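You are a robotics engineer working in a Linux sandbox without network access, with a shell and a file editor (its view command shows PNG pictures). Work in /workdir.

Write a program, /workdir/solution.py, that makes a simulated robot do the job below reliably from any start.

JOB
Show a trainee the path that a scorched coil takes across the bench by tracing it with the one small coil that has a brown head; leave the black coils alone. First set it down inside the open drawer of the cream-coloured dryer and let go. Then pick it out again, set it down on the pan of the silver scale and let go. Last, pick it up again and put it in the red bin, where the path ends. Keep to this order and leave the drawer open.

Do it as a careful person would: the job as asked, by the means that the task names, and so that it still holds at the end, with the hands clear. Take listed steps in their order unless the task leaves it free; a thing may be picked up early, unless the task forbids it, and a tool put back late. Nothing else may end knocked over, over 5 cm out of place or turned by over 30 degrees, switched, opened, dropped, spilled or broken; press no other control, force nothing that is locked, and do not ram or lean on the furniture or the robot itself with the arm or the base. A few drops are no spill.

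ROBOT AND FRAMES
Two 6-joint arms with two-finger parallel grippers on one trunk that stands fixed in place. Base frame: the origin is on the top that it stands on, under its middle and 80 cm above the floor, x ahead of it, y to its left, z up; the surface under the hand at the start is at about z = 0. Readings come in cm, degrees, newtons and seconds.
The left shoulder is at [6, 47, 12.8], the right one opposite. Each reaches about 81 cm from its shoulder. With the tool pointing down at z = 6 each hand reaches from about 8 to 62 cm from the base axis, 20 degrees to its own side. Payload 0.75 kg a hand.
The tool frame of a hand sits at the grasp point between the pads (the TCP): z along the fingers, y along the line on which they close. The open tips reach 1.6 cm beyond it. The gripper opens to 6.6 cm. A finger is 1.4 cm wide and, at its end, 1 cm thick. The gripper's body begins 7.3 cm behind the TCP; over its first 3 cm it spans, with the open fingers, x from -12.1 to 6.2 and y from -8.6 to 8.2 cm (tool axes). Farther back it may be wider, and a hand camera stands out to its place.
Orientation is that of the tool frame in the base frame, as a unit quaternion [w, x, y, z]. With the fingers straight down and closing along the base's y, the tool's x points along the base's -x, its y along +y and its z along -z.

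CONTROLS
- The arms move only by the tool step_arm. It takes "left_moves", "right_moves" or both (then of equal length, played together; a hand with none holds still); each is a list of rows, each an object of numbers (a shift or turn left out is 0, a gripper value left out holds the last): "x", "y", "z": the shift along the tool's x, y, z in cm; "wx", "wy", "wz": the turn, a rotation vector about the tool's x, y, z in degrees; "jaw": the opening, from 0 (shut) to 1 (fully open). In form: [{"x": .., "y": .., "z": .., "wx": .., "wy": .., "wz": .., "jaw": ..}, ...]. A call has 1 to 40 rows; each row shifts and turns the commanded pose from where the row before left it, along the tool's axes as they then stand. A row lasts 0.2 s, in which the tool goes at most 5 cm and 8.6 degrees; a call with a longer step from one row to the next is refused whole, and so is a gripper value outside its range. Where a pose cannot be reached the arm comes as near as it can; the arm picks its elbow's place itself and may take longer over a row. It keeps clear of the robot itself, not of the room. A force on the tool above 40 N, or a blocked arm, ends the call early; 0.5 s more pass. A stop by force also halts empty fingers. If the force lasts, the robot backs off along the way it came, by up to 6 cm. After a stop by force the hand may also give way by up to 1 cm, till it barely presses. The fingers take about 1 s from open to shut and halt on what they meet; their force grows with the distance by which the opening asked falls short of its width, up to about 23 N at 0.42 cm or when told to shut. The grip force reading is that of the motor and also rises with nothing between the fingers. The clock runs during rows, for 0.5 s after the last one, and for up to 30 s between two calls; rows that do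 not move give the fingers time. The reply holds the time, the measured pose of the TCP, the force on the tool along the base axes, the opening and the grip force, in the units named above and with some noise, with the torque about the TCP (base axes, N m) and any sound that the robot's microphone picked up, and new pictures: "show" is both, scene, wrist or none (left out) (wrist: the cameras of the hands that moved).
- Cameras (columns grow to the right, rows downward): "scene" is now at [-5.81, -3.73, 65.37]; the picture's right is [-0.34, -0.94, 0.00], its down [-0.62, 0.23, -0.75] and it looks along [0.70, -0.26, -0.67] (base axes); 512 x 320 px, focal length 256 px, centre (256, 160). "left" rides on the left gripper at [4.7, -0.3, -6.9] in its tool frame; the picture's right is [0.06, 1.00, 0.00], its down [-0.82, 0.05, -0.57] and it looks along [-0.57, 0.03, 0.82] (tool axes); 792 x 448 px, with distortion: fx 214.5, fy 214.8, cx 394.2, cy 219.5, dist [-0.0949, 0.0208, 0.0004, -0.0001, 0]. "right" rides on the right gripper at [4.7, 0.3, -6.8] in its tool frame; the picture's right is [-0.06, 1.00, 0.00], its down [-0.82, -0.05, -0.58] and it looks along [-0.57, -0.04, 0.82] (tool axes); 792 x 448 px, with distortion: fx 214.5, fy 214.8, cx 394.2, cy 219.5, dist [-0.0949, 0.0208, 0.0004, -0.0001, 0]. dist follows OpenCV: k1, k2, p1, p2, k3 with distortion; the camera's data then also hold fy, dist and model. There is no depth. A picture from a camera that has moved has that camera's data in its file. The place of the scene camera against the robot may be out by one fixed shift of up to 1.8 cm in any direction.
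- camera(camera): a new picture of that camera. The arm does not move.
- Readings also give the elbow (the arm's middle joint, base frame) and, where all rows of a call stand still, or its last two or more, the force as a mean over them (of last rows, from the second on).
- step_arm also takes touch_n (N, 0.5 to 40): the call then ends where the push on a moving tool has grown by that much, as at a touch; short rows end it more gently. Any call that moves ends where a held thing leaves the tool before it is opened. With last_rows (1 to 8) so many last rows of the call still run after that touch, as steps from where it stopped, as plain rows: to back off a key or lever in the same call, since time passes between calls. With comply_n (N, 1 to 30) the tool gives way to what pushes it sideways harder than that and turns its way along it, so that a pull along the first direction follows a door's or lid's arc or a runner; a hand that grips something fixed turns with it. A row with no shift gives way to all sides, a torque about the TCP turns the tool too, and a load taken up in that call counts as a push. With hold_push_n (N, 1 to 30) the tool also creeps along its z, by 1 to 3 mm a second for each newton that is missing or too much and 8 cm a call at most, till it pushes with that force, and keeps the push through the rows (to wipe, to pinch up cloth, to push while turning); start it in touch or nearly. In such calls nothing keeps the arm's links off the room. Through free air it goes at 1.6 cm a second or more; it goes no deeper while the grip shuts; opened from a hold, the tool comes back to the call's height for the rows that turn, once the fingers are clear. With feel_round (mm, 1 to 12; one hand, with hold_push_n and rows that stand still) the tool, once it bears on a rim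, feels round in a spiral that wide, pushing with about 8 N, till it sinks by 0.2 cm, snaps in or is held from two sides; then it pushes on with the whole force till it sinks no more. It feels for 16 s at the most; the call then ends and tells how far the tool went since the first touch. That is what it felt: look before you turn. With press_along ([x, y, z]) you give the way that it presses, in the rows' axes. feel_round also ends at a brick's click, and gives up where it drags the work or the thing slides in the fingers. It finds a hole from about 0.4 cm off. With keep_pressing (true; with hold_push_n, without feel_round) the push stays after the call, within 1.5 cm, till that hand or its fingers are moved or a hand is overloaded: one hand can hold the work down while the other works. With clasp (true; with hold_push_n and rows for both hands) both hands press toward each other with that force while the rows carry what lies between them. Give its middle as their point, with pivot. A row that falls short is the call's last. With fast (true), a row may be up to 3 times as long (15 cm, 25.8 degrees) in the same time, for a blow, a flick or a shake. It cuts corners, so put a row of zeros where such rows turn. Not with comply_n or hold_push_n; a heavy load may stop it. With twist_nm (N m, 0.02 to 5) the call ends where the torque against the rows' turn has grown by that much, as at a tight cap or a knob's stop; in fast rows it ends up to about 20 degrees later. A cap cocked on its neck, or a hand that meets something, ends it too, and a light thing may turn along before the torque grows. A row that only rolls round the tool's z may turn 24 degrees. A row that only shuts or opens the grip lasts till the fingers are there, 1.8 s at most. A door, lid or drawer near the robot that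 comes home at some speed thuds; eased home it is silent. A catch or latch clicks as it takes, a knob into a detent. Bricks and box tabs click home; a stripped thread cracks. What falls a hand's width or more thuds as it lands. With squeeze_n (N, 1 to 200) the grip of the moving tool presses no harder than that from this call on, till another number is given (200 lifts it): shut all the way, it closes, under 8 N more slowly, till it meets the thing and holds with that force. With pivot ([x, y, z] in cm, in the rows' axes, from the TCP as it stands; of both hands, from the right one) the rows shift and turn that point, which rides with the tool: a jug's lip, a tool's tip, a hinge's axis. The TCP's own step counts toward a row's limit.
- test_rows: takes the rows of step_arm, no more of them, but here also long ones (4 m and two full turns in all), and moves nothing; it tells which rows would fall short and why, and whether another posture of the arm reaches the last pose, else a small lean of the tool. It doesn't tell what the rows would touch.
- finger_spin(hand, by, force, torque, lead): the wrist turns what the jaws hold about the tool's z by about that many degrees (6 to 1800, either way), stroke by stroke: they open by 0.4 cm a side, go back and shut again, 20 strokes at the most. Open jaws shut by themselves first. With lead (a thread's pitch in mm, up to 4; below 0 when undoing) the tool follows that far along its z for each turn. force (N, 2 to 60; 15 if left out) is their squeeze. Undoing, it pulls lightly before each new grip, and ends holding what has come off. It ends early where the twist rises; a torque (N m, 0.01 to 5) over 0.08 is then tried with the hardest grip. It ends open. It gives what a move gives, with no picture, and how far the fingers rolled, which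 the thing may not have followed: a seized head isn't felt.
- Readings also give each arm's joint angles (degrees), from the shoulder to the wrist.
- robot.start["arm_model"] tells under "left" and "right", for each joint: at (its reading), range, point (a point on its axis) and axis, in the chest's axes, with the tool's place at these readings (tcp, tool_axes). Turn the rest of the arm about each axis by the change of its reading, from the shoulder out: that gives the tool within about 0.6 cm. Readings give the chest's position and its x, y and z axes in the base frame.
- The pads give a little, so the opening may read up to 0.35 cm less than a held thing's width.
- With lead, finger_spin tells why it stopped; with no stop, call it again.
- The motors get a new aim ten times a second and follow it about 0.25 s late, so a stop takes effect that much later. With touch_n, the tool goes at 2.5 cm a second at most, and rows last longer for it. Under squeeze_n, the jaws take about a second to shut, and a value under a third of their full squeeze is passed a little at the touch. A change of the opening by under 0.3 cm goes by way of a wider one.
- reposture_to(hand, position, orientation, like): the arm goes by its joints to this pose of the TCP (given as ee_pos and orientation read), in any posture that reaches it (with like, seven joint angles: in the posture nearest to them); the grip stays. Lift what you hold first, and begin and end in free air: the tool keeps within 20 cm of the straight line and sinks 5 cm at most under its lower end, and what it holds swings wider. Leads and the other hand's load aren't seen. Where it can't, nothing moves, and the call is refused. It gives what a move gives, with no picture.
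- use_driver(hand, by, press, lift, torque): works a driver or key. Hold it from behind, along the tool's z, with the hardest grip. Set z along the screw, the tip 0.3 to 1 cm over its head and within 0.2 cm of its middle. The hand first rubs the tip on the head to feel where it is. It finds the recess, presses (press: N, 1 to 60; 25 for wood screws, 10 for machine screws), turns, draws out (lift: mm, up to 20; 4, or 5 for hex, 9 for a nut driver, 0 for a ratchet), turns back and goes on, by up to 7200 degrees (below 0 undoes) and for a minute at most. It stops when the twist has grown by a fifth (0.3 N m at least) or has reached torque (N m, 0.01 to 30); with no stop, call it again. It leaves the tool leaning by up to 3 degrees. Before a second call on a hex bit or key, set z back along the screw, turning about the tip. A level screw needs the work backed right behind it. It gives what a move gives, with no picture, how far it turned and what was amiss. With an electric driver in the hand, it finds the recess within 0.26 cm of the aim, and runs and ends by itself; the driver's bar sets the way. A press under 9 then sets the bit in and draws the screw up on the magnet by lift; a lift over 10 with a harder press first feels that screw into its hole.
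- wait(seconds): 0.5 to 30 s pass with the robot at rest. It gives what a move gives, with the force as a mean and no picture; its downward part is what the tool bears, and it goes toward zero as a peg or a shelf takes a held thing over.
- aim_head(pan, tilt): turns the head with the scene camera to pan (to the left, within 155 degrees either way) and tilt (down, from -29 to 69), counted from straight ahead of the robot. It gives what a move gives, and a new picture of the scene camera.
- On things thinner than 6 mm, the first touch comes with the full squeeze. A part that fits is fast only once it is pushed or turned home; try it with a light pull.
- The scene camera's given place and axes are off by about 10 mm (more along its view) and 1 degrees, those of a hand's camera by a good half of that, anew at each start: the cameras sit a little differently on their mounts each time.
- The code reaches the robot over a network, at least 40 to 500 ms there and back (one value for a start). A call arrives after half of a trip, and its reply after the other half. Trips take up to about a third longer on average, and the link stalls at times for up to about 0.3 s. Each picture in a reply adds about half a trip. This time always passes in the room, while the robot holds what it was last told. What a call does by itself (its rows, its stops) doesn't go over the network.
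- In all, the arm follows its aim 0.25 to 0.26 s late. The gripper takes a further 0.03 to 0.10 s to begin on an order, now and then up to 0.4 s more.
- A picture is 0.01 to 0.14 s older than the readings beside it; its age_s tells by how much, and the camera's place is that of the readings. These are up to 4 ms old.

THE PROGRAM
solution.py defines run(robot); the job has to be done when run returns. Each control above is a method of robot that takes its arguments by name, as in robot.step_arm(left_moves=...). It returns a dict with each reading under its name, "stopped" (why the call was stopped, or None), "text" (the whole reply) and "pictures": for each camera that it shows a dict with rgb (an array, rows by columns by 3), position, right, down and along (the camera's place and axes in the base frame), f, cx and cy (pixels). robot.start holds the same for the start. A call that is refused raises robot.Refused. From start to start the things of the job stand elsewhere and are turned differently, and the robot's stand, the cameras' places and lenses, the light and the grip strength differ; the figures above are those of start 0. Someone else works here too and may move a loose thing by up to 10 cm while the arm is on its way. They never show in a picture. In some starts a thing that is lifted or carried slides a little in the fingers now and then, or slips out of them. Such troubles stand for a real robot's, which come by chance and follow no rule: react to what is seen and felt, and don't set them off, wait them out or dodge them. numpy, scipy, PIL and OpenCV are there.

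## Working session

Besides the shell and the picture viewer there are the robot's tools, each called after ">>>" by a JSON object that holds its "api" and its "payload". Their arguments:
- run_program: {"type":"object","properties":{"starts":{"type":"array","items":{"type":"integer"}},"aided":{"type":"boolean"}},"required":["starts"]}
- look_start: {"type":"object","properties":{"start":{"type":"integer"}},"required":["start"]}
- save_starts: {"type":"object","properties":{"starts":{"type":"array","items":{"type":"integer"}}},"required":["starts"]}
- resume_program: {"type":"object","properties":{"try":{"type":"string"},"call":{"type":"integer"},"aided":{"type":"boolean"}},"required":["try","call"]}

Start 0 reads:
time: 0.0
left_ee_pos: [39.66, 47.11, 27.78]
left_orientation: [-0.005, 0.0, 1.0, 0.001]
left_contact_force: [-0.5, -0.5, 0.0]
left_moment: [0.03, -0.06, 0.01]
left_opening: 6.58
left_grasp_force: 0.0
left_joint angles: [-0.1, -3.3, 0.0, 84.3, -0.1, 99.6, -0.1]
left_elbow: [10.21, 46.84, 43.31]
right_ee_pos: [31.22, -35.08, 28.37]
right_orientation: [-0.004, 0.0, 1.0, -0.002]
right_contact_force: [-0.1, 0.2, -0.3]
right_moment: [-0.02, -0.02, -0.03]
right_opening: 6.59
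right_grasp_force: 0.1
right_joint angles: [25.3, -14.0, 0.0, 94.5, 0.0, 100.1, 25.3]
right_elbow: [4.56, -47.68, 43.36]
chest position: [-0.01, 0.01, 12.8]
chest axes: [[1.0, -0.0002, 0.0], [0.0002, 1.0, 0.0], [0.0, 0.0, 1.0]]
head pan, tilt: [-20.1, 41.7]
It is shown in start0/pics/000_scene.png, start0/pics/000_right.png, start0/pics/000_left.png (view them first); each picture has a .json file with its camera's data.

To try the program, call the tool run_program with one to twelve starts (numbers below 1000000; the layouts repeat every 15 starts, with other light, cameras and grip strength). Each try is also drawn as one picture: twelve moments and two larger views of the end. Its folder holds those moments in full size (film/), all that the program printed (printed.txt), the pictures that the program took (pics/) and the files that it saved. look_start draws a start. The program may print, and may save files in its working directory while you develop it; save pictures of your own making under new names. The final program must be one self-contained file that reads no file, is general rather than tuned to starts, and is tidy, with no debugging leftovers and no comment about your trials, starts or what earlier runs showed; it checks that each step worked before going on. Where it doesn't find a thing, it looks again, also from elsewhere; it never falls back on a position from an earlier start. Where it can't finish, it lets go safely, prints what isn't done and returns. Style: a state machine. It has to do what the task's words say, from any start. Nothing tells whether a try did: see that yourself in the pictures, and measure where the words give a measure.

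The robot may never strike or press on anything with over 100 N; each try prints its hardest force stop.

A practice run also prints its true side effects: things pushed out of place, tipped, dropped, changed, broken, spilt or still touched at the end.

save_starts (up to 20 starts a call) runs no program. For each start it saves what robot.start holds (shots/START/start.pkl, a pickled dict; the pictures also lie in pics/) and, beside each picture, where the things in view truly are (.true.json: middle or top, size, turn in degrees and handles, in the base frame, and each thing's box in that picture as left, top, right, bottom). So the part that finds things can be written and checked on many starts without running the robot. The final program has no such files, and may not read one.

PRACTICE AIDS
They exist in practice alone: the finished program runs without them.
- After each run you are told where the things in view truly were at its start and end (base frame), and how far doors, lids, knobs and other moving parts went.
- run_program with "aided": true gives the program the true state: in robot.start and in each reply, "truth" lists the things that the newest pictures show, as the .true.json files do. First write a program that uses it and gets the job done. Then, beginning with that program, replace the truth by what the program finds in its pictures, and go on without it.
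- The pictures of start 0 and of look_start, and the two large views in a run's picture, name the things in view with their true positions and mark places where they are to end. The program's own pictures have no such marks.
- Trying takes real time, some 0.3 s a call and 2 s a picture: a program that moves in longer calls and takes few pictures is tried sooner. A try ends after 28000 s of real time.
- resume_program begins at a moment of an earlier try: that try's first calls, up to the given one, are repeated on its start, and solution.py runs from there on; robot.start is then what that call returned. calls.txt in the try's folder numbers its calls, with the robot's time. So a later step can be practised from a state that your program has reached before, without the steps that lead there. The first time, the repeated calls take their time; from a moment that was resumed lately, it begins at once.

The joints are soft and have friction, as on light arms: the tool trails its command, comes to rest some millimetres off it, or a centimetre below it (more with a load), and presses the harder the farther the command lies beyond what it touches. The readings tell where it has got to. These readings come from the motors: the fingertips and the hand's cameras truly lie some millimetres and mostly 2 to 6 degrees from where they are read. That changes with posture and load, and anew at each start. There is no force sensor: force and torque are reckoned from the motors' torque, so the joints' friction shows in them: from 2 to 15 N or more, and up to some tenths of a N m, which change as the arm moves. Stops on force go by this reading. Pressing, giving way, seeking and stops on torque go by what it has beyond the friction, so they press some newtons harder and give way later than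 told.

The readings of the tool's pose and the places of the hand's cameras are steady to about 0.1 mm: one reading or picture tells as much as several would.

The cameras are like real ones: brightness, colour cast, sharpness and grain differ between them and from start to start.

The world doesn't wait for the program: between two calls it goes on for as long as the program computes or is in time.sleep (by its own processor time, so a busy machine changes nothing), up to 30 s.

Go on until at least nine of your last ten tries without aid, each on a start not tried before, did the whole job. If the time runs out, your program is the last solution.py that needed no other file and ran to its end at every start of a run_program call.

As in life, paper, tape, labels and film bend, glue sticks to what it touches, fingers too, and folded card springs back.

```bash
cd /workdir; ls -laR . | head -50; cat start0/pics/*.json; nproc; free -g; python3 -c "import cv2, numpy, scipy; print(cv2.__version__, numpy.__version__, scipy.__version__)"; python3 --version; pip list 2>/dev/null
```

```text
.:
total 16
drwxr-xr-x  4 agent agent 4096 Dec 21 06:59 .
drwxr-xr-x 22 root  root  4096 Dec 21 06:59 ..
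drwxr-xr-x  2 agent agent 4096 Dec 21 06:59 pics
drwxr-xr-x  3 agent agent 4096 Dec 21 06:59 start0

./pics:
total 8
drwxr-xr-x 2 agent agent 4096 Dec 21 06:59 .
drwxr-xr-x 4 agent agent 4096 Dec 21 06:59 ..

./start0:
total 12
drwxr-xr-x 3 agent agent 4096 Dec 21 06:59 .
drwxr-xr-x 4 agent agent 4096 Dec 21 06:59 ..
drwxr-xr-x 2 agent agent 4096 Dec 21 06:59 pics

./start0/pics:
total 1104
drwxr-xr-x 2 agent agent   4096 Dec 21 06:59 .
drwxr-xr-x 3 agent agent   4096 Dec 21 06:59 ..
-rw-r--r-- 1 agent agent    272 Jan  1  1970 000_left.json
-rw-r--r-- 1 agent agent 423743 Jan  1  1970 000_left.png
-rw-r--r-- 1 agent agent    272 Jan  1  1970 000_right.json
-rw-r--r-- 1 agent agent 420537 Jan  1  1970 000_right.png
-rw-r--r-- 1 agent agent    195 Jan  1  1970 000_scene.json
-rw-r--r-- 1 agent agent 260110 Jan  1  1970 000_scene.png
{"position": [35.01, 46.77, 34.7], "right": [-0.0601, 0.9982, 0.0016], "down": [0.8235, 0.0486, 0.5652], "along": [0.564, 0.0353, -0.8249], "f": 214.5, "cx": 394.2, "cy": 219.5, "fy": 214.8, "dist": [-0.0949, 0.0208, 0.0004, -0.0001, 0], "model": "radial", "age_s": 0.082}{"position": [26.5, -34.8, 35.3], "right": [0.0605, 0.9982, -0.0046], "down": [0.8217, -0.0471, 0.568], "along": [0.5667, -0.0381, -0.823], "f": 214.5, "cx": 394.2, "cy": 219.5, "fy": 214.8, "dist": [-0.0949, 0.0208, 0.0004, -0.0001, 0], "model": "radial", "age_s": 0.107}{"position": [-5.81, -3.73, 65.37], "right": [-0.3443, -0.9389, 0.0], "down": [-0.625, 0.2292, -0.7462], "along": [0.7006, -0.2569, -0.6657], "f": 256.2, "cx": 256.0, "cy": 160.0, "age_s": 0.083}2
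               total        used        free      shared  buff/cache   available
Mem:               3           0           3           0           0           3
Swap:              0           0           0
4.12.0 2.3.5 1.16.1
Python 3.13.15
```

View /workdir/start0/pics/000_scene.png

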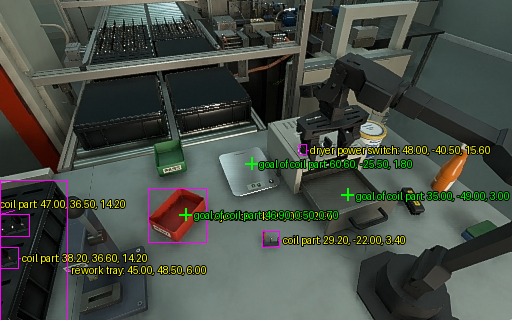

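View /workdir/start0/pics/000_right.png

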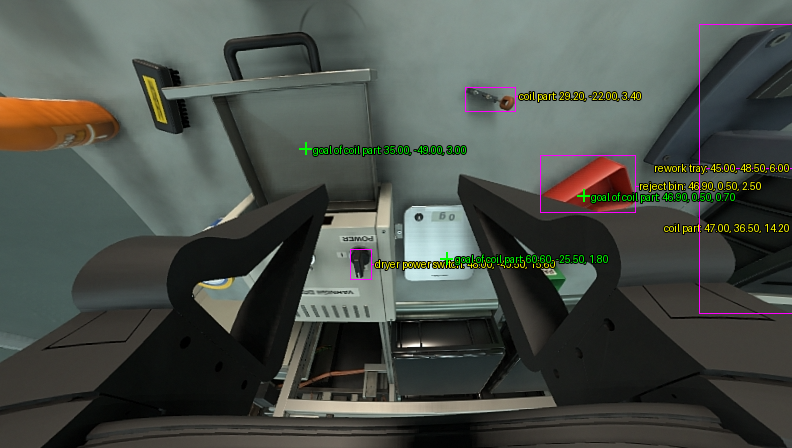

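View /workdir/start0/pics/000_left.png

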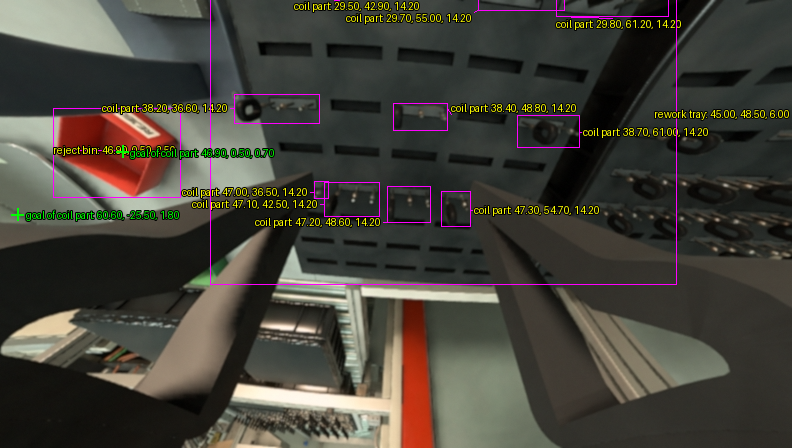

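>>> {"api": "save_starts", "payload": {"starts": [0,1,2,3,4,5,6,7,8,9,10,11,12,13,14]}}

```text
shots/0: start.pkl, pics/000_scene.true.json, pics/000_right.true.json, pics/000_left.true.json
shots/1: start.pkl, pics/000_scene.true.json, pics/000_right.true.json, pics/000_left.true.json
shots/2: start.pkl, pics/000_scene.true.json, pics/000_right.true.json, pics/000_left.true.json
shots/3: start.pkl, pics/000_scene.true.json, pics/000_right.true.json, pics/000_left.true.json
shots/4: start.pkl, pics/000_scene.true.json, pics/000_right.true.json, pics/000_left.true.json
shots/5: start.pkl, pics/000_scene.true.json, pics/000_right.true.json, pics/000_left.true.json
shots/6: start.pkl, pics/000_scene.true.json, pics/000_right.true.json, pics/000_left.true.json
shots/7: start.pkl, pics/000_scene.true.json, pics/000_right.true.json, pics/000_left.true.json
shots/8: start.pkl, pics/000_scene.true.json, pics/000_right.true.json, pics/000_left.true.json
shots/9: start.pkl, pics/000_scene.true.json, pics/000_right.true.json, pics/000_left.true.json
shots/10: start.pkl, pics/000_scene.true.json, pics/000_right.true.json, pics/000_left.true.json
shots/11: start.pkl, pics/000_scene.true.json, pics/000_right.true.json, pics/000_left.true.json
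shots/12: start.pkl, pics/000_scene.true.json, pics/000_right.true.json, pics/000_left.true.json
shots/13: start.pkl, pics/000_scene.true.json, pics/000_right.true.json, pics/000_left.true.json
start 14: the simulator could not run this start; take another
```

```bash
cd /workdir; ls shots/0 shots/0/pics; cat shots/0/pics/*.true.json; python3 -c "
import pickle
s=pickle.load(open('shots/0/start.pkl','rb'))
for k,v in s.items():
    if k=='pictures':
        for c,p in v.items():
            print(c,{a:(b if a!='rgb' else (b.shape,b.dtype)) for a,b in p.items()})
    else: print(k,repr(v))
"
```

```text
shots/0:
pics
start.pkl

shots/0/pics:
000_left.json
000_left.png
000_left.true.json
000_right.json
000_right.png
000_right.true.json
000_scene.json
000_scene.png
000_scene.true.json
{"time_s": 0.0, "things": [{"name": "coil part", "centre": [29.2, -22.0, 3.4], "size": [4.6, 1.7, 6.7], "yaw": 73.0, "tilt": 0, "foot_top_z": [0.0, 6.7]}, {"name": "dryer drawer tray", "top": [35.0, -49.0, 3.0], "size": [19.0, 14.0], "yaw": -90.0}, {"name": "parts scale pan", "top": [60.6, -25.5, 1.8], "size": [14.6, 14.0], "yaw": -90.0}, {"name": "reject bin", "centre": [46.9, 0.5, 2.5], "size": [10.0, 14.0, 5.0], "yaw": -138.0, "tilt": 0, "foot_top_z": [0.0, 5.0], "box": [53, 108, 180, 197]}, {"name": "coil part", "centre": [38.4, 48.8, 14.2], "size": [4.6, 1.7, 6.7], "yaw": -92.0, "tilt": 0, "foot_top_z": [10.8, 17.5], "box": [393, 103, 447, 130]}, {"name": "coil part", "centre": [47.2, 48.6, 14.2], "size": [4.6, 1.7, 6.7], "yaw": -91.0, "tilt": 0, "foot_top_z": [10.8, 17.5], "box": [387, 186, 430, 222]}, {"name": "coil part", "centre": [47.1, 42.5, 14.2], "size": [4.6, 1.7, 6.7], "yaw": -91.0, "tilt": 0, "foot_top_z": [10.8, 17.5], "box": [324, 182, 379, 216]}, {"name": "coil part", "centre":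 [47.3, 54.7, 14.2], "size": [4.6, 1.7, 6.7], "yaw": -91.0, "tilt": 0, "foot_top_z": [10.8, 17.5], "box": [441, 191, 470, 226]}, {"name": "coil part", "centre": [29.5, 42.9, 14.2], "size": [4.6, 1.7, 6.7], "yaw": -91.0, "tilt": 0, "foot_top_z": [10.8, 17.5], "box": [294, -40, 385, -4]}, {"name": "coil part", "centre": [38.2, 36.6, 14.2], "size": [4.6, 1.7, 6.7], "yaw": -91.0, "tilt": 0, "foot_top_z": [10.8, 17.5], "box": [234, 94, 319, 123]}, {"name": "coil part", "centre": [29.7, 55.0, 14.2], "size": [4.6, 1.7, 6.7], "yaw": -91.0, "tilt": 0, "foot_top_z": [10.8, 17.5], "box": [478, -40, 564, 10]}, {"name": "coil part", "centre": [38.7, 61.0, 14.2], "size": [4.6, 1.7, 6.7], "yaw": -91.0, "tilt": 0, "foot_top_z": [10.8, 17.5], "box": [517, 115, 579, 147]}, {"name": "coil part", "centre": [47.0, 36.5, 14.2], "size": [4.6, 1.7, 6.7], "yaw": -91.0, "tilt": 0, "foot_top_z": [10.8, 17.5], "box": [314, 181, 328, 198]}, {"name": "dryer power switch", "centre": [48.0, -40.5, 15.6], "handles": [[48.0, -40.5, 16.1]], "moves": "turns", "axis": [0.0, 0.0, -1.0], "pivot": [48.0, -40.5, 14.0], "now": 0.0, "shut_open": [0.0, 90.0]}, {"name": "coil part", "centre": [29.8, 61.2, 14.2], "size": [4.6, 1.7, 6.7], "yaw": -90.0, "tilt": 0, "foot_top_z": [10.8, 17.5], "box": [556, -51, 668, 16]}, {"name": "rework tray", "centre": [45.0, 48.5, 6.0], "size": [32.6, 38.4, 12.0], "yaw": -91.0, "tilt": 0, "foot_top_z": [0.0, 12.0], "box": [210, -52, 676, 284]}]}{"time_s": 0.0, "things": [{"name": "coil part", "centre": [29.2, -22.0, 3.4], "size": [4.6, 1.7, 6.7], "yaw": 73.0, "tilt": 0, "foot_top_z": [0.0, 6.7], "box": [465, 87, 515, 111]}, {"name": "dryer drawer tray", "top": [35.0, -49.0, 3.0], "size": [19.0, 14.0], "yaw": -90.0}, {"name": "parts scale pan", "top": [60.6, -25.5, 1.8], "size": [14.6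, 14.0], "yaw": -90.0}, {"name": "reject bin", "centre": [46.9, 0.5, 2.5], "size": [10.0, 14.0, 5.0], "yaw": -138.0, "tilt": 0, "foot_top_z": [0.0, 5.0], "box": [540, 155, 635, 212]}, {"name": "coil part", "centre": [38.4, 48.8, 14.2], "size": [4.6, 1.7, 6.7], "yaw": -92.0, "tilt": 0, "foot_top_z": [10.8, 17.5]}, {"name": "coil part", "centre": [47.2, 48.6, 14.2], "size": [4.6, 1.7, 6.7], "yaw": -91.0, "tilt": 0, "foot_top_z": [10.8, 17.5]}, {"name": "coil part", "centre": [47.1, 42.5, 14.2], "size": [4.6, 1.7, 6.7], "yaw": -91.0, "tilt": 0, "foot_top_z": [10.8, 17.5]}, {"name": "coil part", "centre": [47.3, 54.7, 14.2], "size": [4.6, 1.7, 6.7], "yaw": -91.0, "tilt": 0, "foot_top_z": [10.8, 17.5]}, {"name": "coil part", "centre": [29.5, 42.9, 14.2], "size": [4.6, 1.7, 6.7], "yaw": -91.0, "tilt": 0, "foot_top_z": [10.8, 17.5]}, {"name": "coil part", "centre": [38.2, 36.6, 14.2], "size": [4.6, 1.7, 6.7], "yaw": -91.0, "tilt": 0, "foot_top_z": [10.8, 17.5]}, {"name": "coil part", "centre": [29.7, 55.0, 14.2], "size": [4.6, 1.7, 6.7], "yaw": -91.0, "tilt": 0, "foot_top_z": [10.8, 17.5]}, {"name": "coil part", "centre": [38.7, 61.0, 14.2], "size": [4.6, 1.7, 6.7], "yaw": -91.0, "tilt": 0, "foot_top_z": [10.8, 17.5]}, {"name": "coil part", "centre": [47.0, 36.5, 14.2], "size": [4.6, 1.7, 6.7], "yaw": -91.0, "tilt": 0, "foot_top_z": [10.8, 17.5], "box": [936, 226, 980, 234]}, {"name": "dryer power switch", "centre": [48.0, -40.5, 15.6], "handles": [[48.0, -40.5, 16.1]], "moves": "turns", "axis": [0.0, 0.0, -1.0], "pivot": [48.0, -40.5, 14.0], "now": 0.0, "shut_open": [0.0, 90.0], "box": [350, 249, 371, 279]}, {"name": "coil part", "centre": [29.8, 61.2, 14.2], "size": [4.6, 1.7, 6.7], "yaw": -90.0, "tilt": 0, "foot_top_z": [10.8, 17.5]}, {"name": "rework tray", "centre": [45.0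, 48.5, 6.0], "size": [32.6, 38.4, 12.0], "yaw": -91.0, "tilt": 0, "foot_top_z": [0.0, 12.0], "box": [699, 24, 1023, 313]}]}{"time_s": 0.0, "things": [{"name": "coil part", "centre": [29.2, -22.0, 3.4], "size": [4.6, 1.7, 6.7], "yaw": 73.0, "tilt": 0, "foot_top_z": [0.0, 6.7], "box": [262, 231, 279, 247]}, {"name": "dryer drawer tray", "top": [35.0, -49.0, 3.0], "size": [19.0, 14.0], "yaw": -90.0}, {"name": "parts scale pan", "top": [60.6, -25.5, 1.8], "size": [14.6, 14.0], "yaw": -90.0}, {"name": "reject bin", "centre": [46.9, 0.5, 2.5], "size": [10.0, 14.0, 5.0], "yaw": -138.0, "tilt": 0, "foot_top_z": [0.0, 5.0], "box": [148, 188, 206, 242]}, {"name": "coil part", "centre": [38.4, 48.8, 14.2], "size": [4.6, 1.7, 6.7], "yaw": -92.0, "tilt": 0, "foot_top_z": [10.8, 17.5]}, {"name": "coil part", "centre": [47.2, 48.6, 14.2], "size": [4.6, 1.7, 6.7], "yaw": -91.0, "tilt": 0, "foot_top_z": [10.8, 17.5]}, {"name": "coil part", "centre": [47.1, 42.5, 14.2], "size": [4.6, 1.7, 6.7], "yaw": -91.0, "tilt": 0, "foot_top_z": [10.8, 17.5]}, {"name": "coil part", "centre": [47.3, 54.7, 14.2], "size": [4.6, 1.7, 6.7], "yaw": -91.0, "tilt": 0, "foot_top_z": [10.8, 17.5]}, {"name": "coil part", "centre": [29.5, 42.9, 14.2], "size": [4.6, 1.7, 6.7], "yaw": -91.0, "tilt": 0, "foot_top_z": [10.8, 17.5]}, {"name": "coil part", "centre": [38.2, 36.6, 14.2], "size": [4.6, 1.7, 6.7], "yaw": -91.0, "tilt": 0, "foot_top_z": [10.8, 17.5], "box": [0, 247, 18, 268]}, {"name": "coil part", "centre": [29.7, 55.0, 14.2], "size": [4.6, 1.7, 6.7], "yaw": -91.0, "tilt": 0, "foot_top_z": [10.8, 17.5]}, {"name": "coil part", "centre": [38.7, 61.0, 14.2], "size": [4.6, 1.7, 6.7], "yaw": -91.0, "tilt": 0, "foot_top_z": [10.8, 17.5]}, {"name": "coil part", "centre": [47.0, 36.5, 14.2], "size": [4.6, 1.7, 6.7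], "yaw": -91.0, "tilt": 0, "foot_top_z": [10.8, 17.5], "box": [0, 214, 29, 236]}, {"name": "dryer power switch", "centre": [48.0, -40.5, 15.6], "handles": [[48.0, -40.5, 16.1]], "moves": "turns", "axis": [0.0, 0.0, -1.0], "pivot": [48.0, -40.5, 14.0], "now": 0.0, "shut_open": [0.0, 90.0], "box": [299, 144, 306, 154]}, {"name": "coil part", "centre": [29.8, 61.2, 14.2], "size": [4.6, 1.7, 6.7], "yaw": -90.0, "tilt": 0, "foot_top_z": [10.8, 17.5]}, {"name": "rework tray", "centre": [45.0, 48.5, 6.0], "size": [32.6, 38.4, 12.0], "yaw": -91.0, "tilt": 0, "foot_top_z": [0.0, 12.0], "box": [0, 180, 67, 320]}]}stopped None
text 'time: 0.0\nleft_ee_pos: [39.66, 47.11, 27.78]\nleft_orientation: [-0.005, 0.0, 1.0, 0.001]\nleft_contact_force: [-0.5, -0.5, 0.0]\nleft_moment: [0.03, -0.06, 0.01]\nleft_opening: 6.58\nleft_grasp_force: 0.0\nleft_joint angles: [-0.1, -3.3, 0.0, 84.3, -0.1, 99.6, -0.1]\nleft_elbow: [10.21, 46.84, 43.31]\nright_ee_pos: [31.22, -35.08, 28.37]\nright_orientation: [-0.004, 0.0, 1.0, -0.002]\nright_contact_force: [-0.1, 0.2, -0.3]\nright_moment: [-0.02, -0.02, -0.03]\nright_opening: 6.59\nright_grasp_force: 0.1\nright_joint angles: [25.3, -14.0, 0.0, 94.5, 0.0, 100.1, 25.3]\nright_elbow: [4.56, -47.68, 43.36]\nchest position: [-0.01, 0.01, 12.8]\nchest axes: [[1.0, -0.0002, 0.0], [0.0002, 1.0, 0.0], [0.0, 0.0, 1.0]]\nhead pan, tilt: [-20.1, 41.7]'
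time 0.0
left_ee_pos [39.66, 47.11, 27.78]
left_orientation [-0.005, 0.0, 1.0, 0.001]
left_contact_force [-0.5, -0.5, 0.0]
left_moment [0.03, -0.06, 0.01]
left_opening 6.58
left_grasp_force 0.0
left_joint angles [-0.1, -3.3, 0.0, 84.3, -0.1, 99.6, -0.1]
left_elbow [10.21, 46.84, 43.31]
right_ee_pos [31.22, -35.08, 28.37]
right_orientation [-0.004, 0.0, 1.0, -0.002]
right_contact_force [-0.1, 0.2, -0.3]
right_moment [-0.02, -0.02, -0.03]
right_opening 6.59
right_grasp_force 0.1
right_joint angles [25.3, -14.0, 0.0, 94.5, 0.0, 100.1, 25.3]
right_elbow [4.56, -47.68, 43.36]
chest position [-0.01, 0.01, 12.8]
chest axes [[1.0, -0.0002, 0.0], [0.0002, 1.0, 0.0], [0.0, 0.0, 1.0]]
head pan, tilt [-20.1, 41.7]
scene {'position': array([-5.81, -3.73, 65.37]), 'right': array([-0.3443, -0.9389,  0.    ]), 'down': array([-0.625 ,  0.2292, -0.7462]), 'along': array([ 0.7006, -0.2569, -0.6657]), 'f': 256.2, 'cx': 256.0, 'cy': 160.0, 'age_s': 0.083, 'rgb': ((320, 512, 3), dtype('uint8'))}
right {'position': array([ 26.5, -34.8,  35.3]), 'right': array([ 0.0605,  0.9982, -0.0046]), 'down': array([ 0.8217, -0.0471,  0.568 ]), 'along': array([ 0.5667, -0.0381, -0.823 ]), 'f': 214.5, 'cx': 394.2, 'cy': 219.5, 'fy': 214.8, 'dist': array([-0.0949,  0.0208,  0.0004, -0.0001,  0.    ]), 'model': 'radial', 'age_s': 0.107, 'rgb': ((448, 792, 3), dtype('uint8'))}
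left {'position': array([35.01, 46.77, 34.7 ]), 'right': array([-0.0601,  0.9982,  0.0016]), 'down': array([0.8235, 0.0486, 0.5652]), 'along': array([ 0.564 ,  0.0353, -0.8249]), 'f': 214.5, 'cx': 394.2, 'cy': 219.5, 'fy': 214.8, 'dist': array([-0.0949,  0.0208,  0.0004, -0.0001,  0.    ]), 'model': 'radial', 'age_s': 0.082, 'rgb': ((448, 792, 3), dtype('uint8'))}
arm_model {'left': {'at': [-0.1, -3.27, 0.0, 84.32, -0.09, 99.63, -0.14], 'range': [[-175.0, 175.0], [-104.0, 70.0], [0.0, 0.0], [2.0, 178.0], [-175.0, 175.0], [-105.0, 126.0], [-175.0, 175.0]], 'point': [[6.0, 47.0, -4.8], [6.0, 47.0, 0.0], [6.0, 47.0, 0.0], [10.24, 47.01, 30.29], [29.99, 47.04, 33.41], [39.87, 47.06, 34.96], [39.75, 47.08, 24.49]], 'axis': [[0.0, 0.0, -1.0], [-0.0017, 1.0, 0.0], [0.0, 0.0, 0.0], [-0.0017, 1.0, 0.0], [-0.9878, -0.0017, -0.1556], [-0.002, 1.0, 0.0016], [0.0119, -0.0016, 0.9999]], 'slides': [False, False, False, False, False, False, False], 'tcp': [39.64, 47.09, 14.99], 'tool_axes': [[-0.9999, -0.0004, 0.0111], [-0.0004, 1.0, 0.0016], [-0.0111, 0.0016, -0.9999]]}, 'right': {'at': [25.28, -14.05, 0.0, 94.49, 0.01, 100.11, 25.27], 'range': [[-175.0, 175.0], [-104.0, 70.0], [0.0, 0.0], [2.0, 178.0], [-175.0, 175.0], [-105.0, 126.0], [-175.0, 175.0]], 'point': [[6.0, -47.0, -4.8], [6.0, -47.0, 0.0], [6.0, -47.0, 0.0], [4.64, -47.64, 30.55], [22.47, -39.22, 33.87], [31.39, -35.01, 35.53], [31.3, -35.05, 25.06]], 'axis': [[0.0, 0.0, 1.0], [-0.4271, 0.9042, 0.0], [0.0, 0.0, 0.0], [-0.4271, 0.9042, 0.0], [0.8917, 0.4211, 0.1661], [-0.4271, 0.9042, 0.0002], [-0.0087, -0.0039, -1.0]], 'slides': [False, False, False, False, False, False, False], 'tcp': [31.22, -35.09, 15.56], 'tool_axes': [[-1.0, 0.0006, 0.0079], [0.0006, 1.0, -0.0039], [-0.0079, -0.0039, -1.0]]}}
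```

```bash
cd /workdir; cat > show_truth.py <<'E'
import json,sys,pickle,glob,os
for s in sorted(int(os.path.basename(d)) for d in glob.glob('shots/*')):
    if not os.path.exists(f'shots/{s}/start.pkl'): continue
    t=json.load(open(f'shots/{s}/pics/000_scene.true.json'))['things']
    st=pickle.load(open(f'shots/{s}/start.pkl','rb'))
    print('---',s,'L',st['left_ee_pos'],'R',st['right_ee_pos'],st['head pan, tilt'],st['pictures']['scene']['position'],st['pictures']['scene']['f'],st['pictures']['right']['f'], st['chest position'])
    n=0
    for x in t:
        if x['name']=='coil part' and x['foot_top_z'][0]>5: n+=1; continue
        print('   ',x['name'],x.get('centre',x.get('top')),x.get('size'),x.get('yaw'),x.get('tilt'),x.get('foot_top_z'))
    print('    tray coils',n)
E
python3 show_truth.py
python3 -c "
import cv2,numpy as np
ims=[cv2.imread(f'shots/{s}/pics/000_scene.png') for s in range(14)]
for i,im in enumerate(ims): cv2.putText(im,str(i),(5,20),0,0.7,(0,255,255),2)
ims+= [np.zeros_like(ims[0])]*4
cv2.imwrite('pics/m1.png',np.vstack([np.hstack(ims[i*3:i*3+3]) for i in range(3)]))
cv2.imwrite('pics/m2.png',np.vstack([np.hstack(ims[9+i*3:9+i*3+3]) for i in range(2)]))
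"
```

```text
--- 0 L [39.66, 47.11, 27.78] R [31.22, -35.08, 28.37] [-20.1, 41.7] [-5.81 -3.73 65.37] 256.2 214.5 [-0.01, 0.01, 12.8]
    coil part [29.2, -22.0, 3.4] [4.6, 1.7, 6.7] 73.0 0 [0.0, 6.7]
    dryer drawer tray [35.0, -49.0, 3.0] [19.0, 14.0] -90.0 None None
    parts scale pan [60.6, -25.5, 1.8] [14.6, 14.0] -90.0 None None
    reject bin [46.9, 0.5, 2.5] [10.0, 14.0, 5.0] -138.0 0 [0.0, 5.0]
    dryer power switch [48.0, -40.5, 15.6] None None None None
    rework tray [45.0, 48.5, 6.0] [32.6, 38.4, 12.0] -91.0 0 [0.0, 12.0]
    tray coils 10
--- 1 L [39.72, 47.04, 28.22] R [32.85, -39.79, 28.69] [-25.8, 52.7] [-7.5  -4.1  63.42] 245.7 214.5 [-0.01, 0.01, 12.79]
    coil part [1.7, -31.0, 3.4] [4.6, 1.7, 6.7] 66.0 0 [0.0, 6.7]
    dryer drawer tray [35.0, -49.0, 3.0] [19.0, 14.0] -90.0 None None
    parts scale pan [33.5, -25.5, 1.8] [14.6, 14.0] -90.0 None None
    reject bin [22.7, -7.5, 2.5] [10.0, 14.0, 5.0] 58.0 0 [0.0, 5.0]
    dryer power switch [48.0, -40.5, 15.6] None None None None
    dryer heat switch [48.0, -49.0, 15.6] None None None None
    tray coils 10
--- 2 L [39.73, 46.99, 30.57] R [28.77, -35.23, 31.06] [-31.1, 61.9] [-9.15 -4.13 62.01] 216.7 214.5 [-0.0, -0.0, 12.79]
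    coil part [0.8, -31.4, 3.4] [4.6, 1.7, 6.7] 79.0 0 [0.0, 6.7]
    dryer drawer tray [35.0, -49.0, 3.0] [19.0, 14.0] -90.0 None None
    parts scale pan [38.6, -25.5, 1.8] [14.6, 14.0] -90.0 None None
    reject bin [13.8, -12.3, 2.5] [10.0, 14.0, 5.0] -120.0 0 [0.0, 5.0]
    dryer power switch [48.0, -40.5, 15.6] None None None None
    tray coils 11
--- 3 L [39.56, 47.0, 20.47] R [33.19, -37.8, 33.67] [-10.1, 53.4] [-6.8  -1.65 63.3 ] 221.6 214.5 [0.0, -0.01, 12.8]
    coil part [36.3, -18.9, 3.4] [4.6, 1.7, 6.7] 80.0 0 [0.0, 6.7]
    dryer drawer tray [35.0, -49.0, 3.0] [19.0, 14.0] -90.0 None None
    parts scale pan [57.7, -25.5, 1.8] [14.6, 14.0] -90.0 None None
    reject bin [49.0, 5.6, 2.5] [10.0, 14.0, 5.0] 151.0 0 [0.0, 5.0]
    rework tray [45.0, 48.5, 6.0] [32.6, 38.4, 12.0] -91.0 0 [0.0, 12.0]
    tray coils 11
--- 4 L [28.96, 0.33, 23.46] R [35.96, -41.35, 28.89] [8.2, 59.2] [-7.63  1.21 62.41] 198.7 214.5 [-0.01, 0.01, 12.81]
    coil part [8.0, -16.7, 3.4] [4.6, 1.7, 6.7] 132.0 0 [0.0, 6.7]
    dryer drawer tray [35.0, -34.0, 3.0] [19.0, 14.0] -90.0 None None
    parts scale pan [33.1, -10.5, 1.8] [14.6, 14.0] -90.0 None None
    reject bin [8.4, 17.1, 2.5] [10.0, 14.0, 5.0] -22.0 0 [0.0, 5.0]
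    dryer start button [48.0, -42.5, 14.6] None None None None
    dryer heat switch [48.0, -34.0, 15.6] None None None None
    dryer power switch [48.0, -25.5, 15.6] None None None None
    parts scale [31.3, -10.5, 0.9] [17.0, 22.0, 1.8] -90.0 0 [0.0, 1.8]
    dryer drawer [30.5, -34.0, 4.9] None None None None
    press lever [29.9, 29.0, 27.8] None None None None
    parts scale tare button [22.7, -16.0, 1.9] None None None None
    lid [55.0, -58.0, 10.6] [11.8, 11.8, 1.0] -90.0 0 [10.2, 11.1]
    pass bin [46.3, 15.0, 2.5] [10.0, 14.0, 5.0] -90.0 0 [0.0, 5.0]
    antistatic brush [27.0, -55.0, 1.7] [9.4, 3.4, 3.4] -20.0 0 [0.0, 3.4]
    press ram [28.5, 33.0, 16.8] None None None None
    drying salt tub [55.0, -58.0, 5.4] [11.0, 11.0, 10.7] -90.0 0 [0.0, 10.7]
    tray coils 0
--- 5 L [30.07, 47.0, 32.29] R [25.9, -32.94, 32.5] [-11.0, 51.6] [-6.58 -1.83 63.6 ] 192.6 214.5 [0.0, -0.0, 12.78]
    coil part [21.5, -35.3, 3.4] [4.6, 1.7, 6.7] 46.0 0 [0.0, 6.7]
    dryer drawer tray [35.0, -54.0, 3.0] [19.0, 14.0] -90.0 None None
    parts scale pan [41.8, -20.7, 1.8] [14.6, 14.0] -90.0 None None
    reject bin [19.7, -0.9, 2.5] [10.0, 14.0, 5.0] -83.0 0 [0.0, 5.0]
    rework tray [45.0, 43.5, 6.0] [32.6, 38.4, 12.0] -91.0 0 [0.0, 12.0]
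    tray coils 11
--- 6 L [39.62, 46.95, 20.49] R [28.27, -30.91, 35.27] [-16.2, 51.0] [-6.69 -2.7  63.71] 237.7 214.5 [0.01, 0.01, 12.8]
    coil part [19.1, -32.4, 3.4] [4.6, 1.7, 6.7] -7.0 0 [0.0, 6.7]
    dryer drawer tray [35.0, -49.0, 3.0] [19.0, 14.0] -90.0 None None
    parts scale pan [56.7, -25.5, 1.8] [14.6, 14.0] -90.0 None None
    reject bin [53.8, -5.8, 2.5] [10.0, 14.0, 5.0] -154.0 0 [0.0, 5.0]
    rework tray [45.0, 48.5, 6.0] [32.6, 38.4, 12.0] -91.0 0 [0.0, 12.0]
    tray coils 11
--- 7 L [39.64, 47.0, 25.55] R [31.99, -40.36, 25.99] [-17.0, 56.2] [-7.47 -2.61 62.86] 244.3 214.5 [0.0, 0.0, 12.8]
    coil part [7.4, -22.2, 3.4] [4.6, 1.7, 6.7] 150.0 0 [0.0, 6.7]
    dryer drawer tray [35.0, -49.0, 3.0] [19.0, 14.0] -90.0 None None
    parts scale pan [41.8, -17.7, 1.8] [14.6, 14.0] -90.0 None None
    reject bin [36.5, 1.5, 2.5] [10.0, 14.0, 5.0] -44.0 0 [0.0, 5.0]
    dryer power switch [48.0, -40.5, 15.6] None None None None
    rework tray [45.0, 48.5, 6.0] [32.6, 38.4, 12.0] -91.0 0 [0.0, 12.0]
    tray coils 10
--- 8 L [29.99, 47.02, 31.4] R [34.76, -47.12, 31.79] [-32.3, 63.9] [-9.53 -4.1  61.75] 241.9 214.5 [0.0, -0.01, 12.79]
    coil part [10.2, -22.1, 3.4] [4.6, 1.7, 6.7] 83.0 0 [0.0, 6.7]
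    dryer drawer tray [35.0, -49.0, 3.0] [19.0, 14.0] -90.0 None None
    parts scale pan [38.7, -25.5, 1.8] [14.6, 14.0] -90.0 None None
    reject bin [21.6, 4.2, 2.5] [10.0, 14.0, 5.0] 169.0 0 [0.0, 5.0]
    dryer heat switch [48.0, -49.0, 15.6] None None None None
    dryer power switch [48.0, -40.5, 15.6] None None None None
    dryer start button [48.0, -57.5, 14.6] None None None None
    dryer drawer [30.5, -49.0, 4.9] None None None None
    tray coils 8
--- 9 L [39.67, 47.01, 28.85] R [26.28, -38.23, 29.36] [-9.6, 42.3] [-5.36 -1.79 65.27] 192.7 214.5 [0.0, -0.02, 12.79]
    coil part [32.3, -26.1, 3.4] [4.6, 1.7, 6.7] -121.0 0 [0.0, 6.7]
    dryer drawer tray [35.0, -49.0, 3.0] [19.0, 14.0] -90.0 None None
    parts scale pan [59.5, -25.5, 1.8] [14.6, 14.0] -90.0 None None
    reject bin [56.8, 3.7, 2.5] [10.0, 14.0, 5.0] -172.0 0 [0.0, 5.0]
    rework tray [45.0, 48.5, 6.0] [32.6, 38.4, 12.0] -91.0 0 [0.0, 12.0]
    tray coils 11
--- 10 L [39.69, 46.96, 26.41] R [30.63, -28.54, 26.92] [-18.0, 61.8] [-8.37 -2.48 62.03] 253.1 214.5 [0.02, 0.01, 12.79]
    coil part [7.2, -6.0, 3.4] [4.6, 1.7, 6.7] -54.0 0 [0.0, 6.7]
    dryer drawer tray [35.0, -34.0, 3.0] [19.0, 14.0] -90.0 None None
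    parts scale pan [25.3, -10.5, 1.8] [14.6, 14.0] -90.0 None None
    reject bin [12.4, 13.4, 2.5] [10.0, 14.0, 5.0] 91.0 0 [0.0, 5.0]
    press ram [28.5, 33.0, 16.8] None None None None
    press lever [29.9, 29.0, 27.8] None None None None
    dryer power switch [48.0, -25.5, 15.6] None None None None
    dryer heat switch [48.0, -34.0, 15.6] None None None None
    dryer drawer [30.5, -34.0, 4.9] None None None None
    dryer start button [48.0, -42.5, 14.6] None None None None
    tray coils 6
--- 11 L [39.67, 46.96, 27.87] R [29.58, -37.07, 28.41] [-26.8, 53.1] [-7.62 -4.23 63.35] 223.3 214.5 [-0.0, -0.0, 12.78]
    coil part [26.4, -32.9, 3.4] [4.6, 1.7, 6.7] -75.0 0 [0.0, 6.7]
    dryer drawer tray [35.0, -54.0, 3.0] [19.0, 14.0] -90.0 None None
    parts scale pan [48.3, -30.5, 1.8] [14.6, 14.0] -90.0 None None
    reject bin [46.8, -1.6, 2.5] [10.0, 14.0, 5.0] 174.0 0 [0.0, 5.0]
    tenth test probe [38.4, 69.0, 28.0] None None None None
    rework tray [45.0, 43.5, 6.0] [32.6, 38.4, 12.0] -91.0 0 [0.0, 12.0]
    tray coils 10
--- 12 L [39.56, 46.95, 20.43] R [27.62, -31.46, 33.97] [-22.9, 64.3] [-9.   -2.95 61.7 ] 248.5 214.5 [0.01, 0.0, 12.79]
    coil part [9.4, -31.5, 3.4] [4.6, 1.7, 6.7] -117.0 0 [0.0, 6.7]
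    dryer drawer tray [35.0, -49.0, 3.0] [19.0, 14.0] -90.0 None None
    parts scale pan [27.1, -25.5, 1.8] [14.6, 14.0] -90.0 None None
    reject bin [15.1, 4.6, 2.5] [10.0, 14.0, 5.0] 160.0 0 [0.0, 5.0]
    rework tray [45.0, 48.5, 6.0] [32.6, 38.4, 12.0] -91.0 0 [0.0, 12.0]
    tray coils 11
--- 13 L [39.55, 47.07, 20.47] R [31.11, -34.34, 35.98] [-13.0, 61.1] [-8.08 -1.83 62.12] 213.0 214.5 [0.0, 0.0, 12.81]
    coil part [11.2, -30.0, 3.4] [4.6, 1.7, 6.7] 166.0 0 [0.0, 6.7]
    dryer drawer tray [35.0, -49.0, 3.0] [19.0, 14.0] -90.0 None None
    parts scale pan [31.7, -25.5, 1.8] [14.6, 14.0] -90.0 None None
    reject bin [23.9, -6.6, 2.5] [10.0, 14.0, 5.0] 3.0 0 [0.0, 5.0]
    rework tray [45.0, 48.5, 6.0] [32.6, 38.4, 12.0] -91.0 0 [0.0, 12.0]
    tray coils 11
```

View /workdir/pics/m1.png

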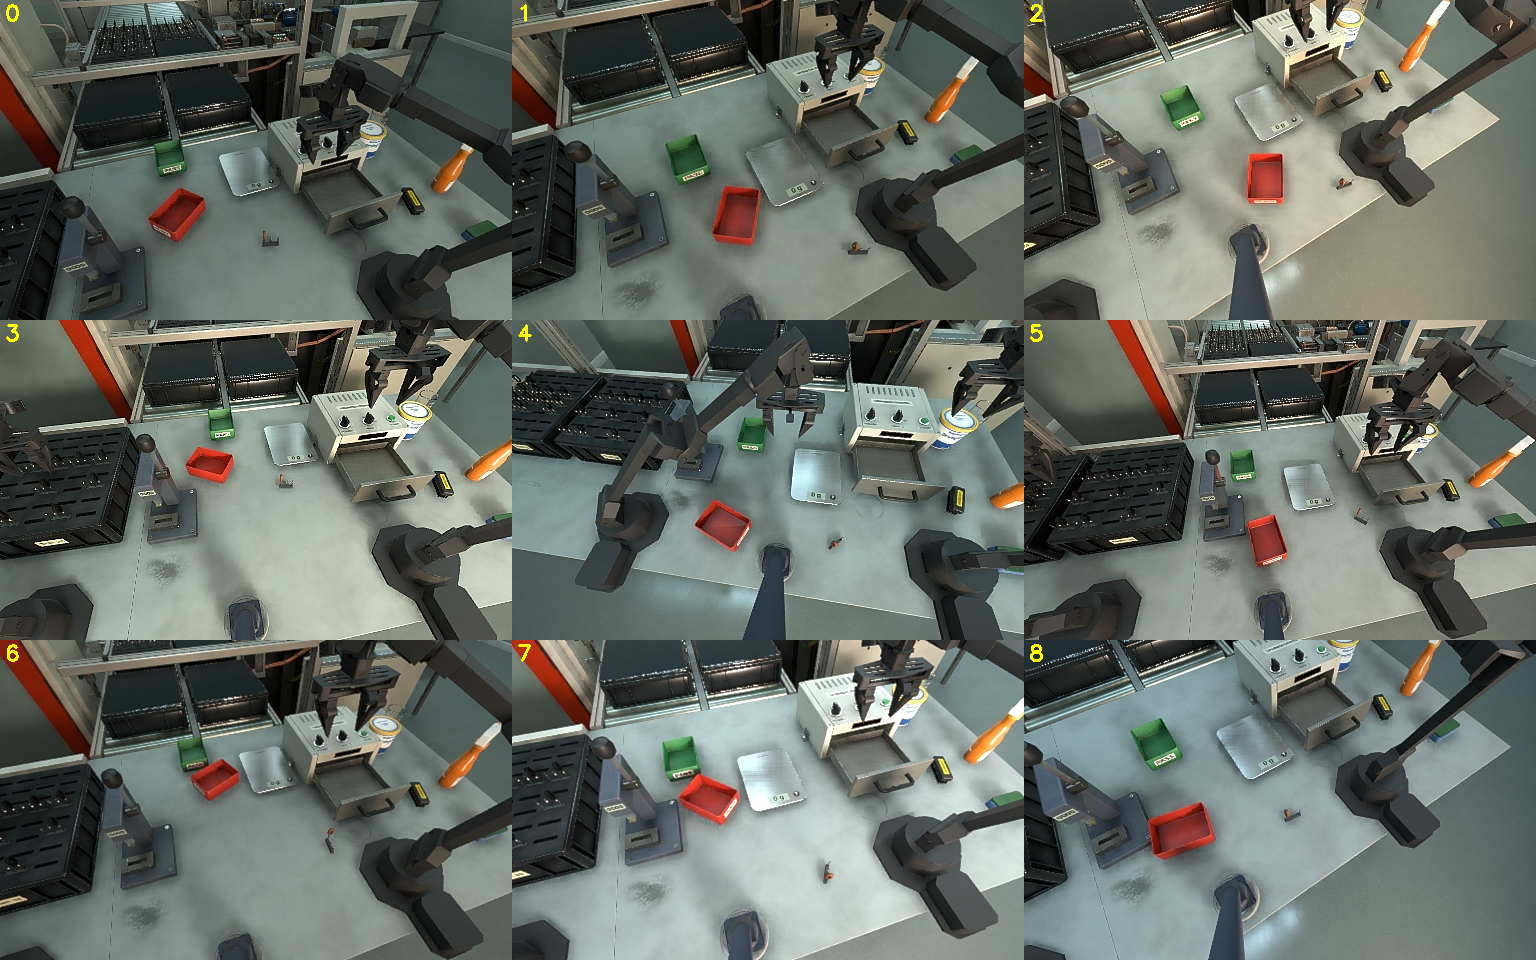

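View /workdir/pics/m2.png

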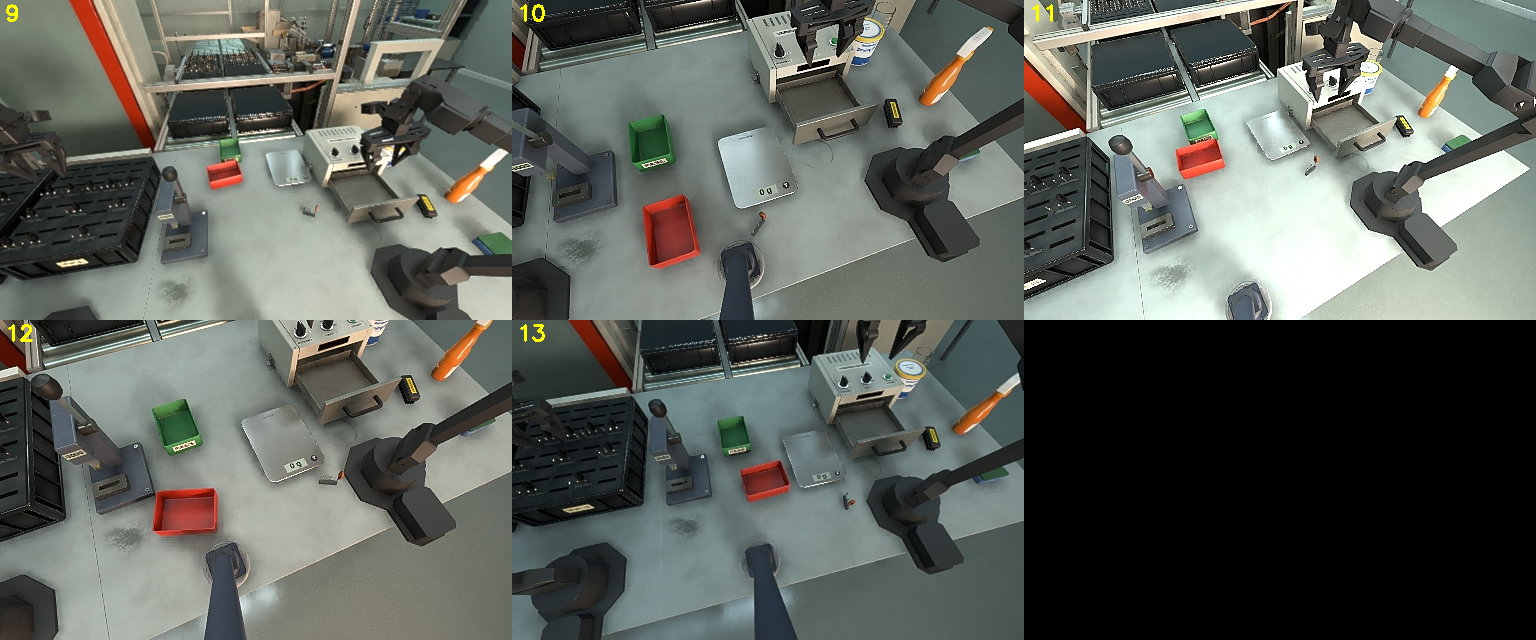

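```bash
cd /workdir; python3 -c "
import cv2,numpy as np,json
ims=[cv2.imread(f'shots/{s}/pics/000_right.png') for s in range(14)]
for i,im in enumerate(ims): cv2.putText(im,str(i),(5,20),0,0.7,(0,255,255),2)
cv2.imwrite('pics/m1.png',np.vstack([np.hstack(ims[i*2:i*2+2]) for i in range(3)]))
crops=[]
for s in range(14):
  for cam in ['scene','right']:
    im=cv2.imread(f'shots/{s}/pics/000_{cam}.png')
    for t in json.load(open(f'shots/{s}/pics/000_{cam}.true.json'))['things']:
        if t['name']=='coil part' and t['foot_top_z'][0]<1 and 'box' in t:
            b=t['box'];cx=(b[0]+b[2])//2;cy=(b[1]+b[3])//2
            r=20 if cam=='scene' else 40
            if cx<0 or cy<0: continue
            c=cv2.getRectSubPix(im,(2*r,2*r),(cx,cy))
            c=cv2.resize(c,(300,300),interpolation=cv2.INTER_CUBIC)
            cv2.putText(c,f'{s} {cam} {t[\"yaw\"]}',(5,20),0,0.6,(0,255,255),1)
            crops.append(c)
while len(crops)%5: crops.append(np.zeros((300,300,3),np.uint8))
cv2.imwrite('pics/m2.png',np.vstack([np.hstack(crops[i:i+5]) for i in range(0,len(crops),5)]))
"
```

```text
(no output)
```

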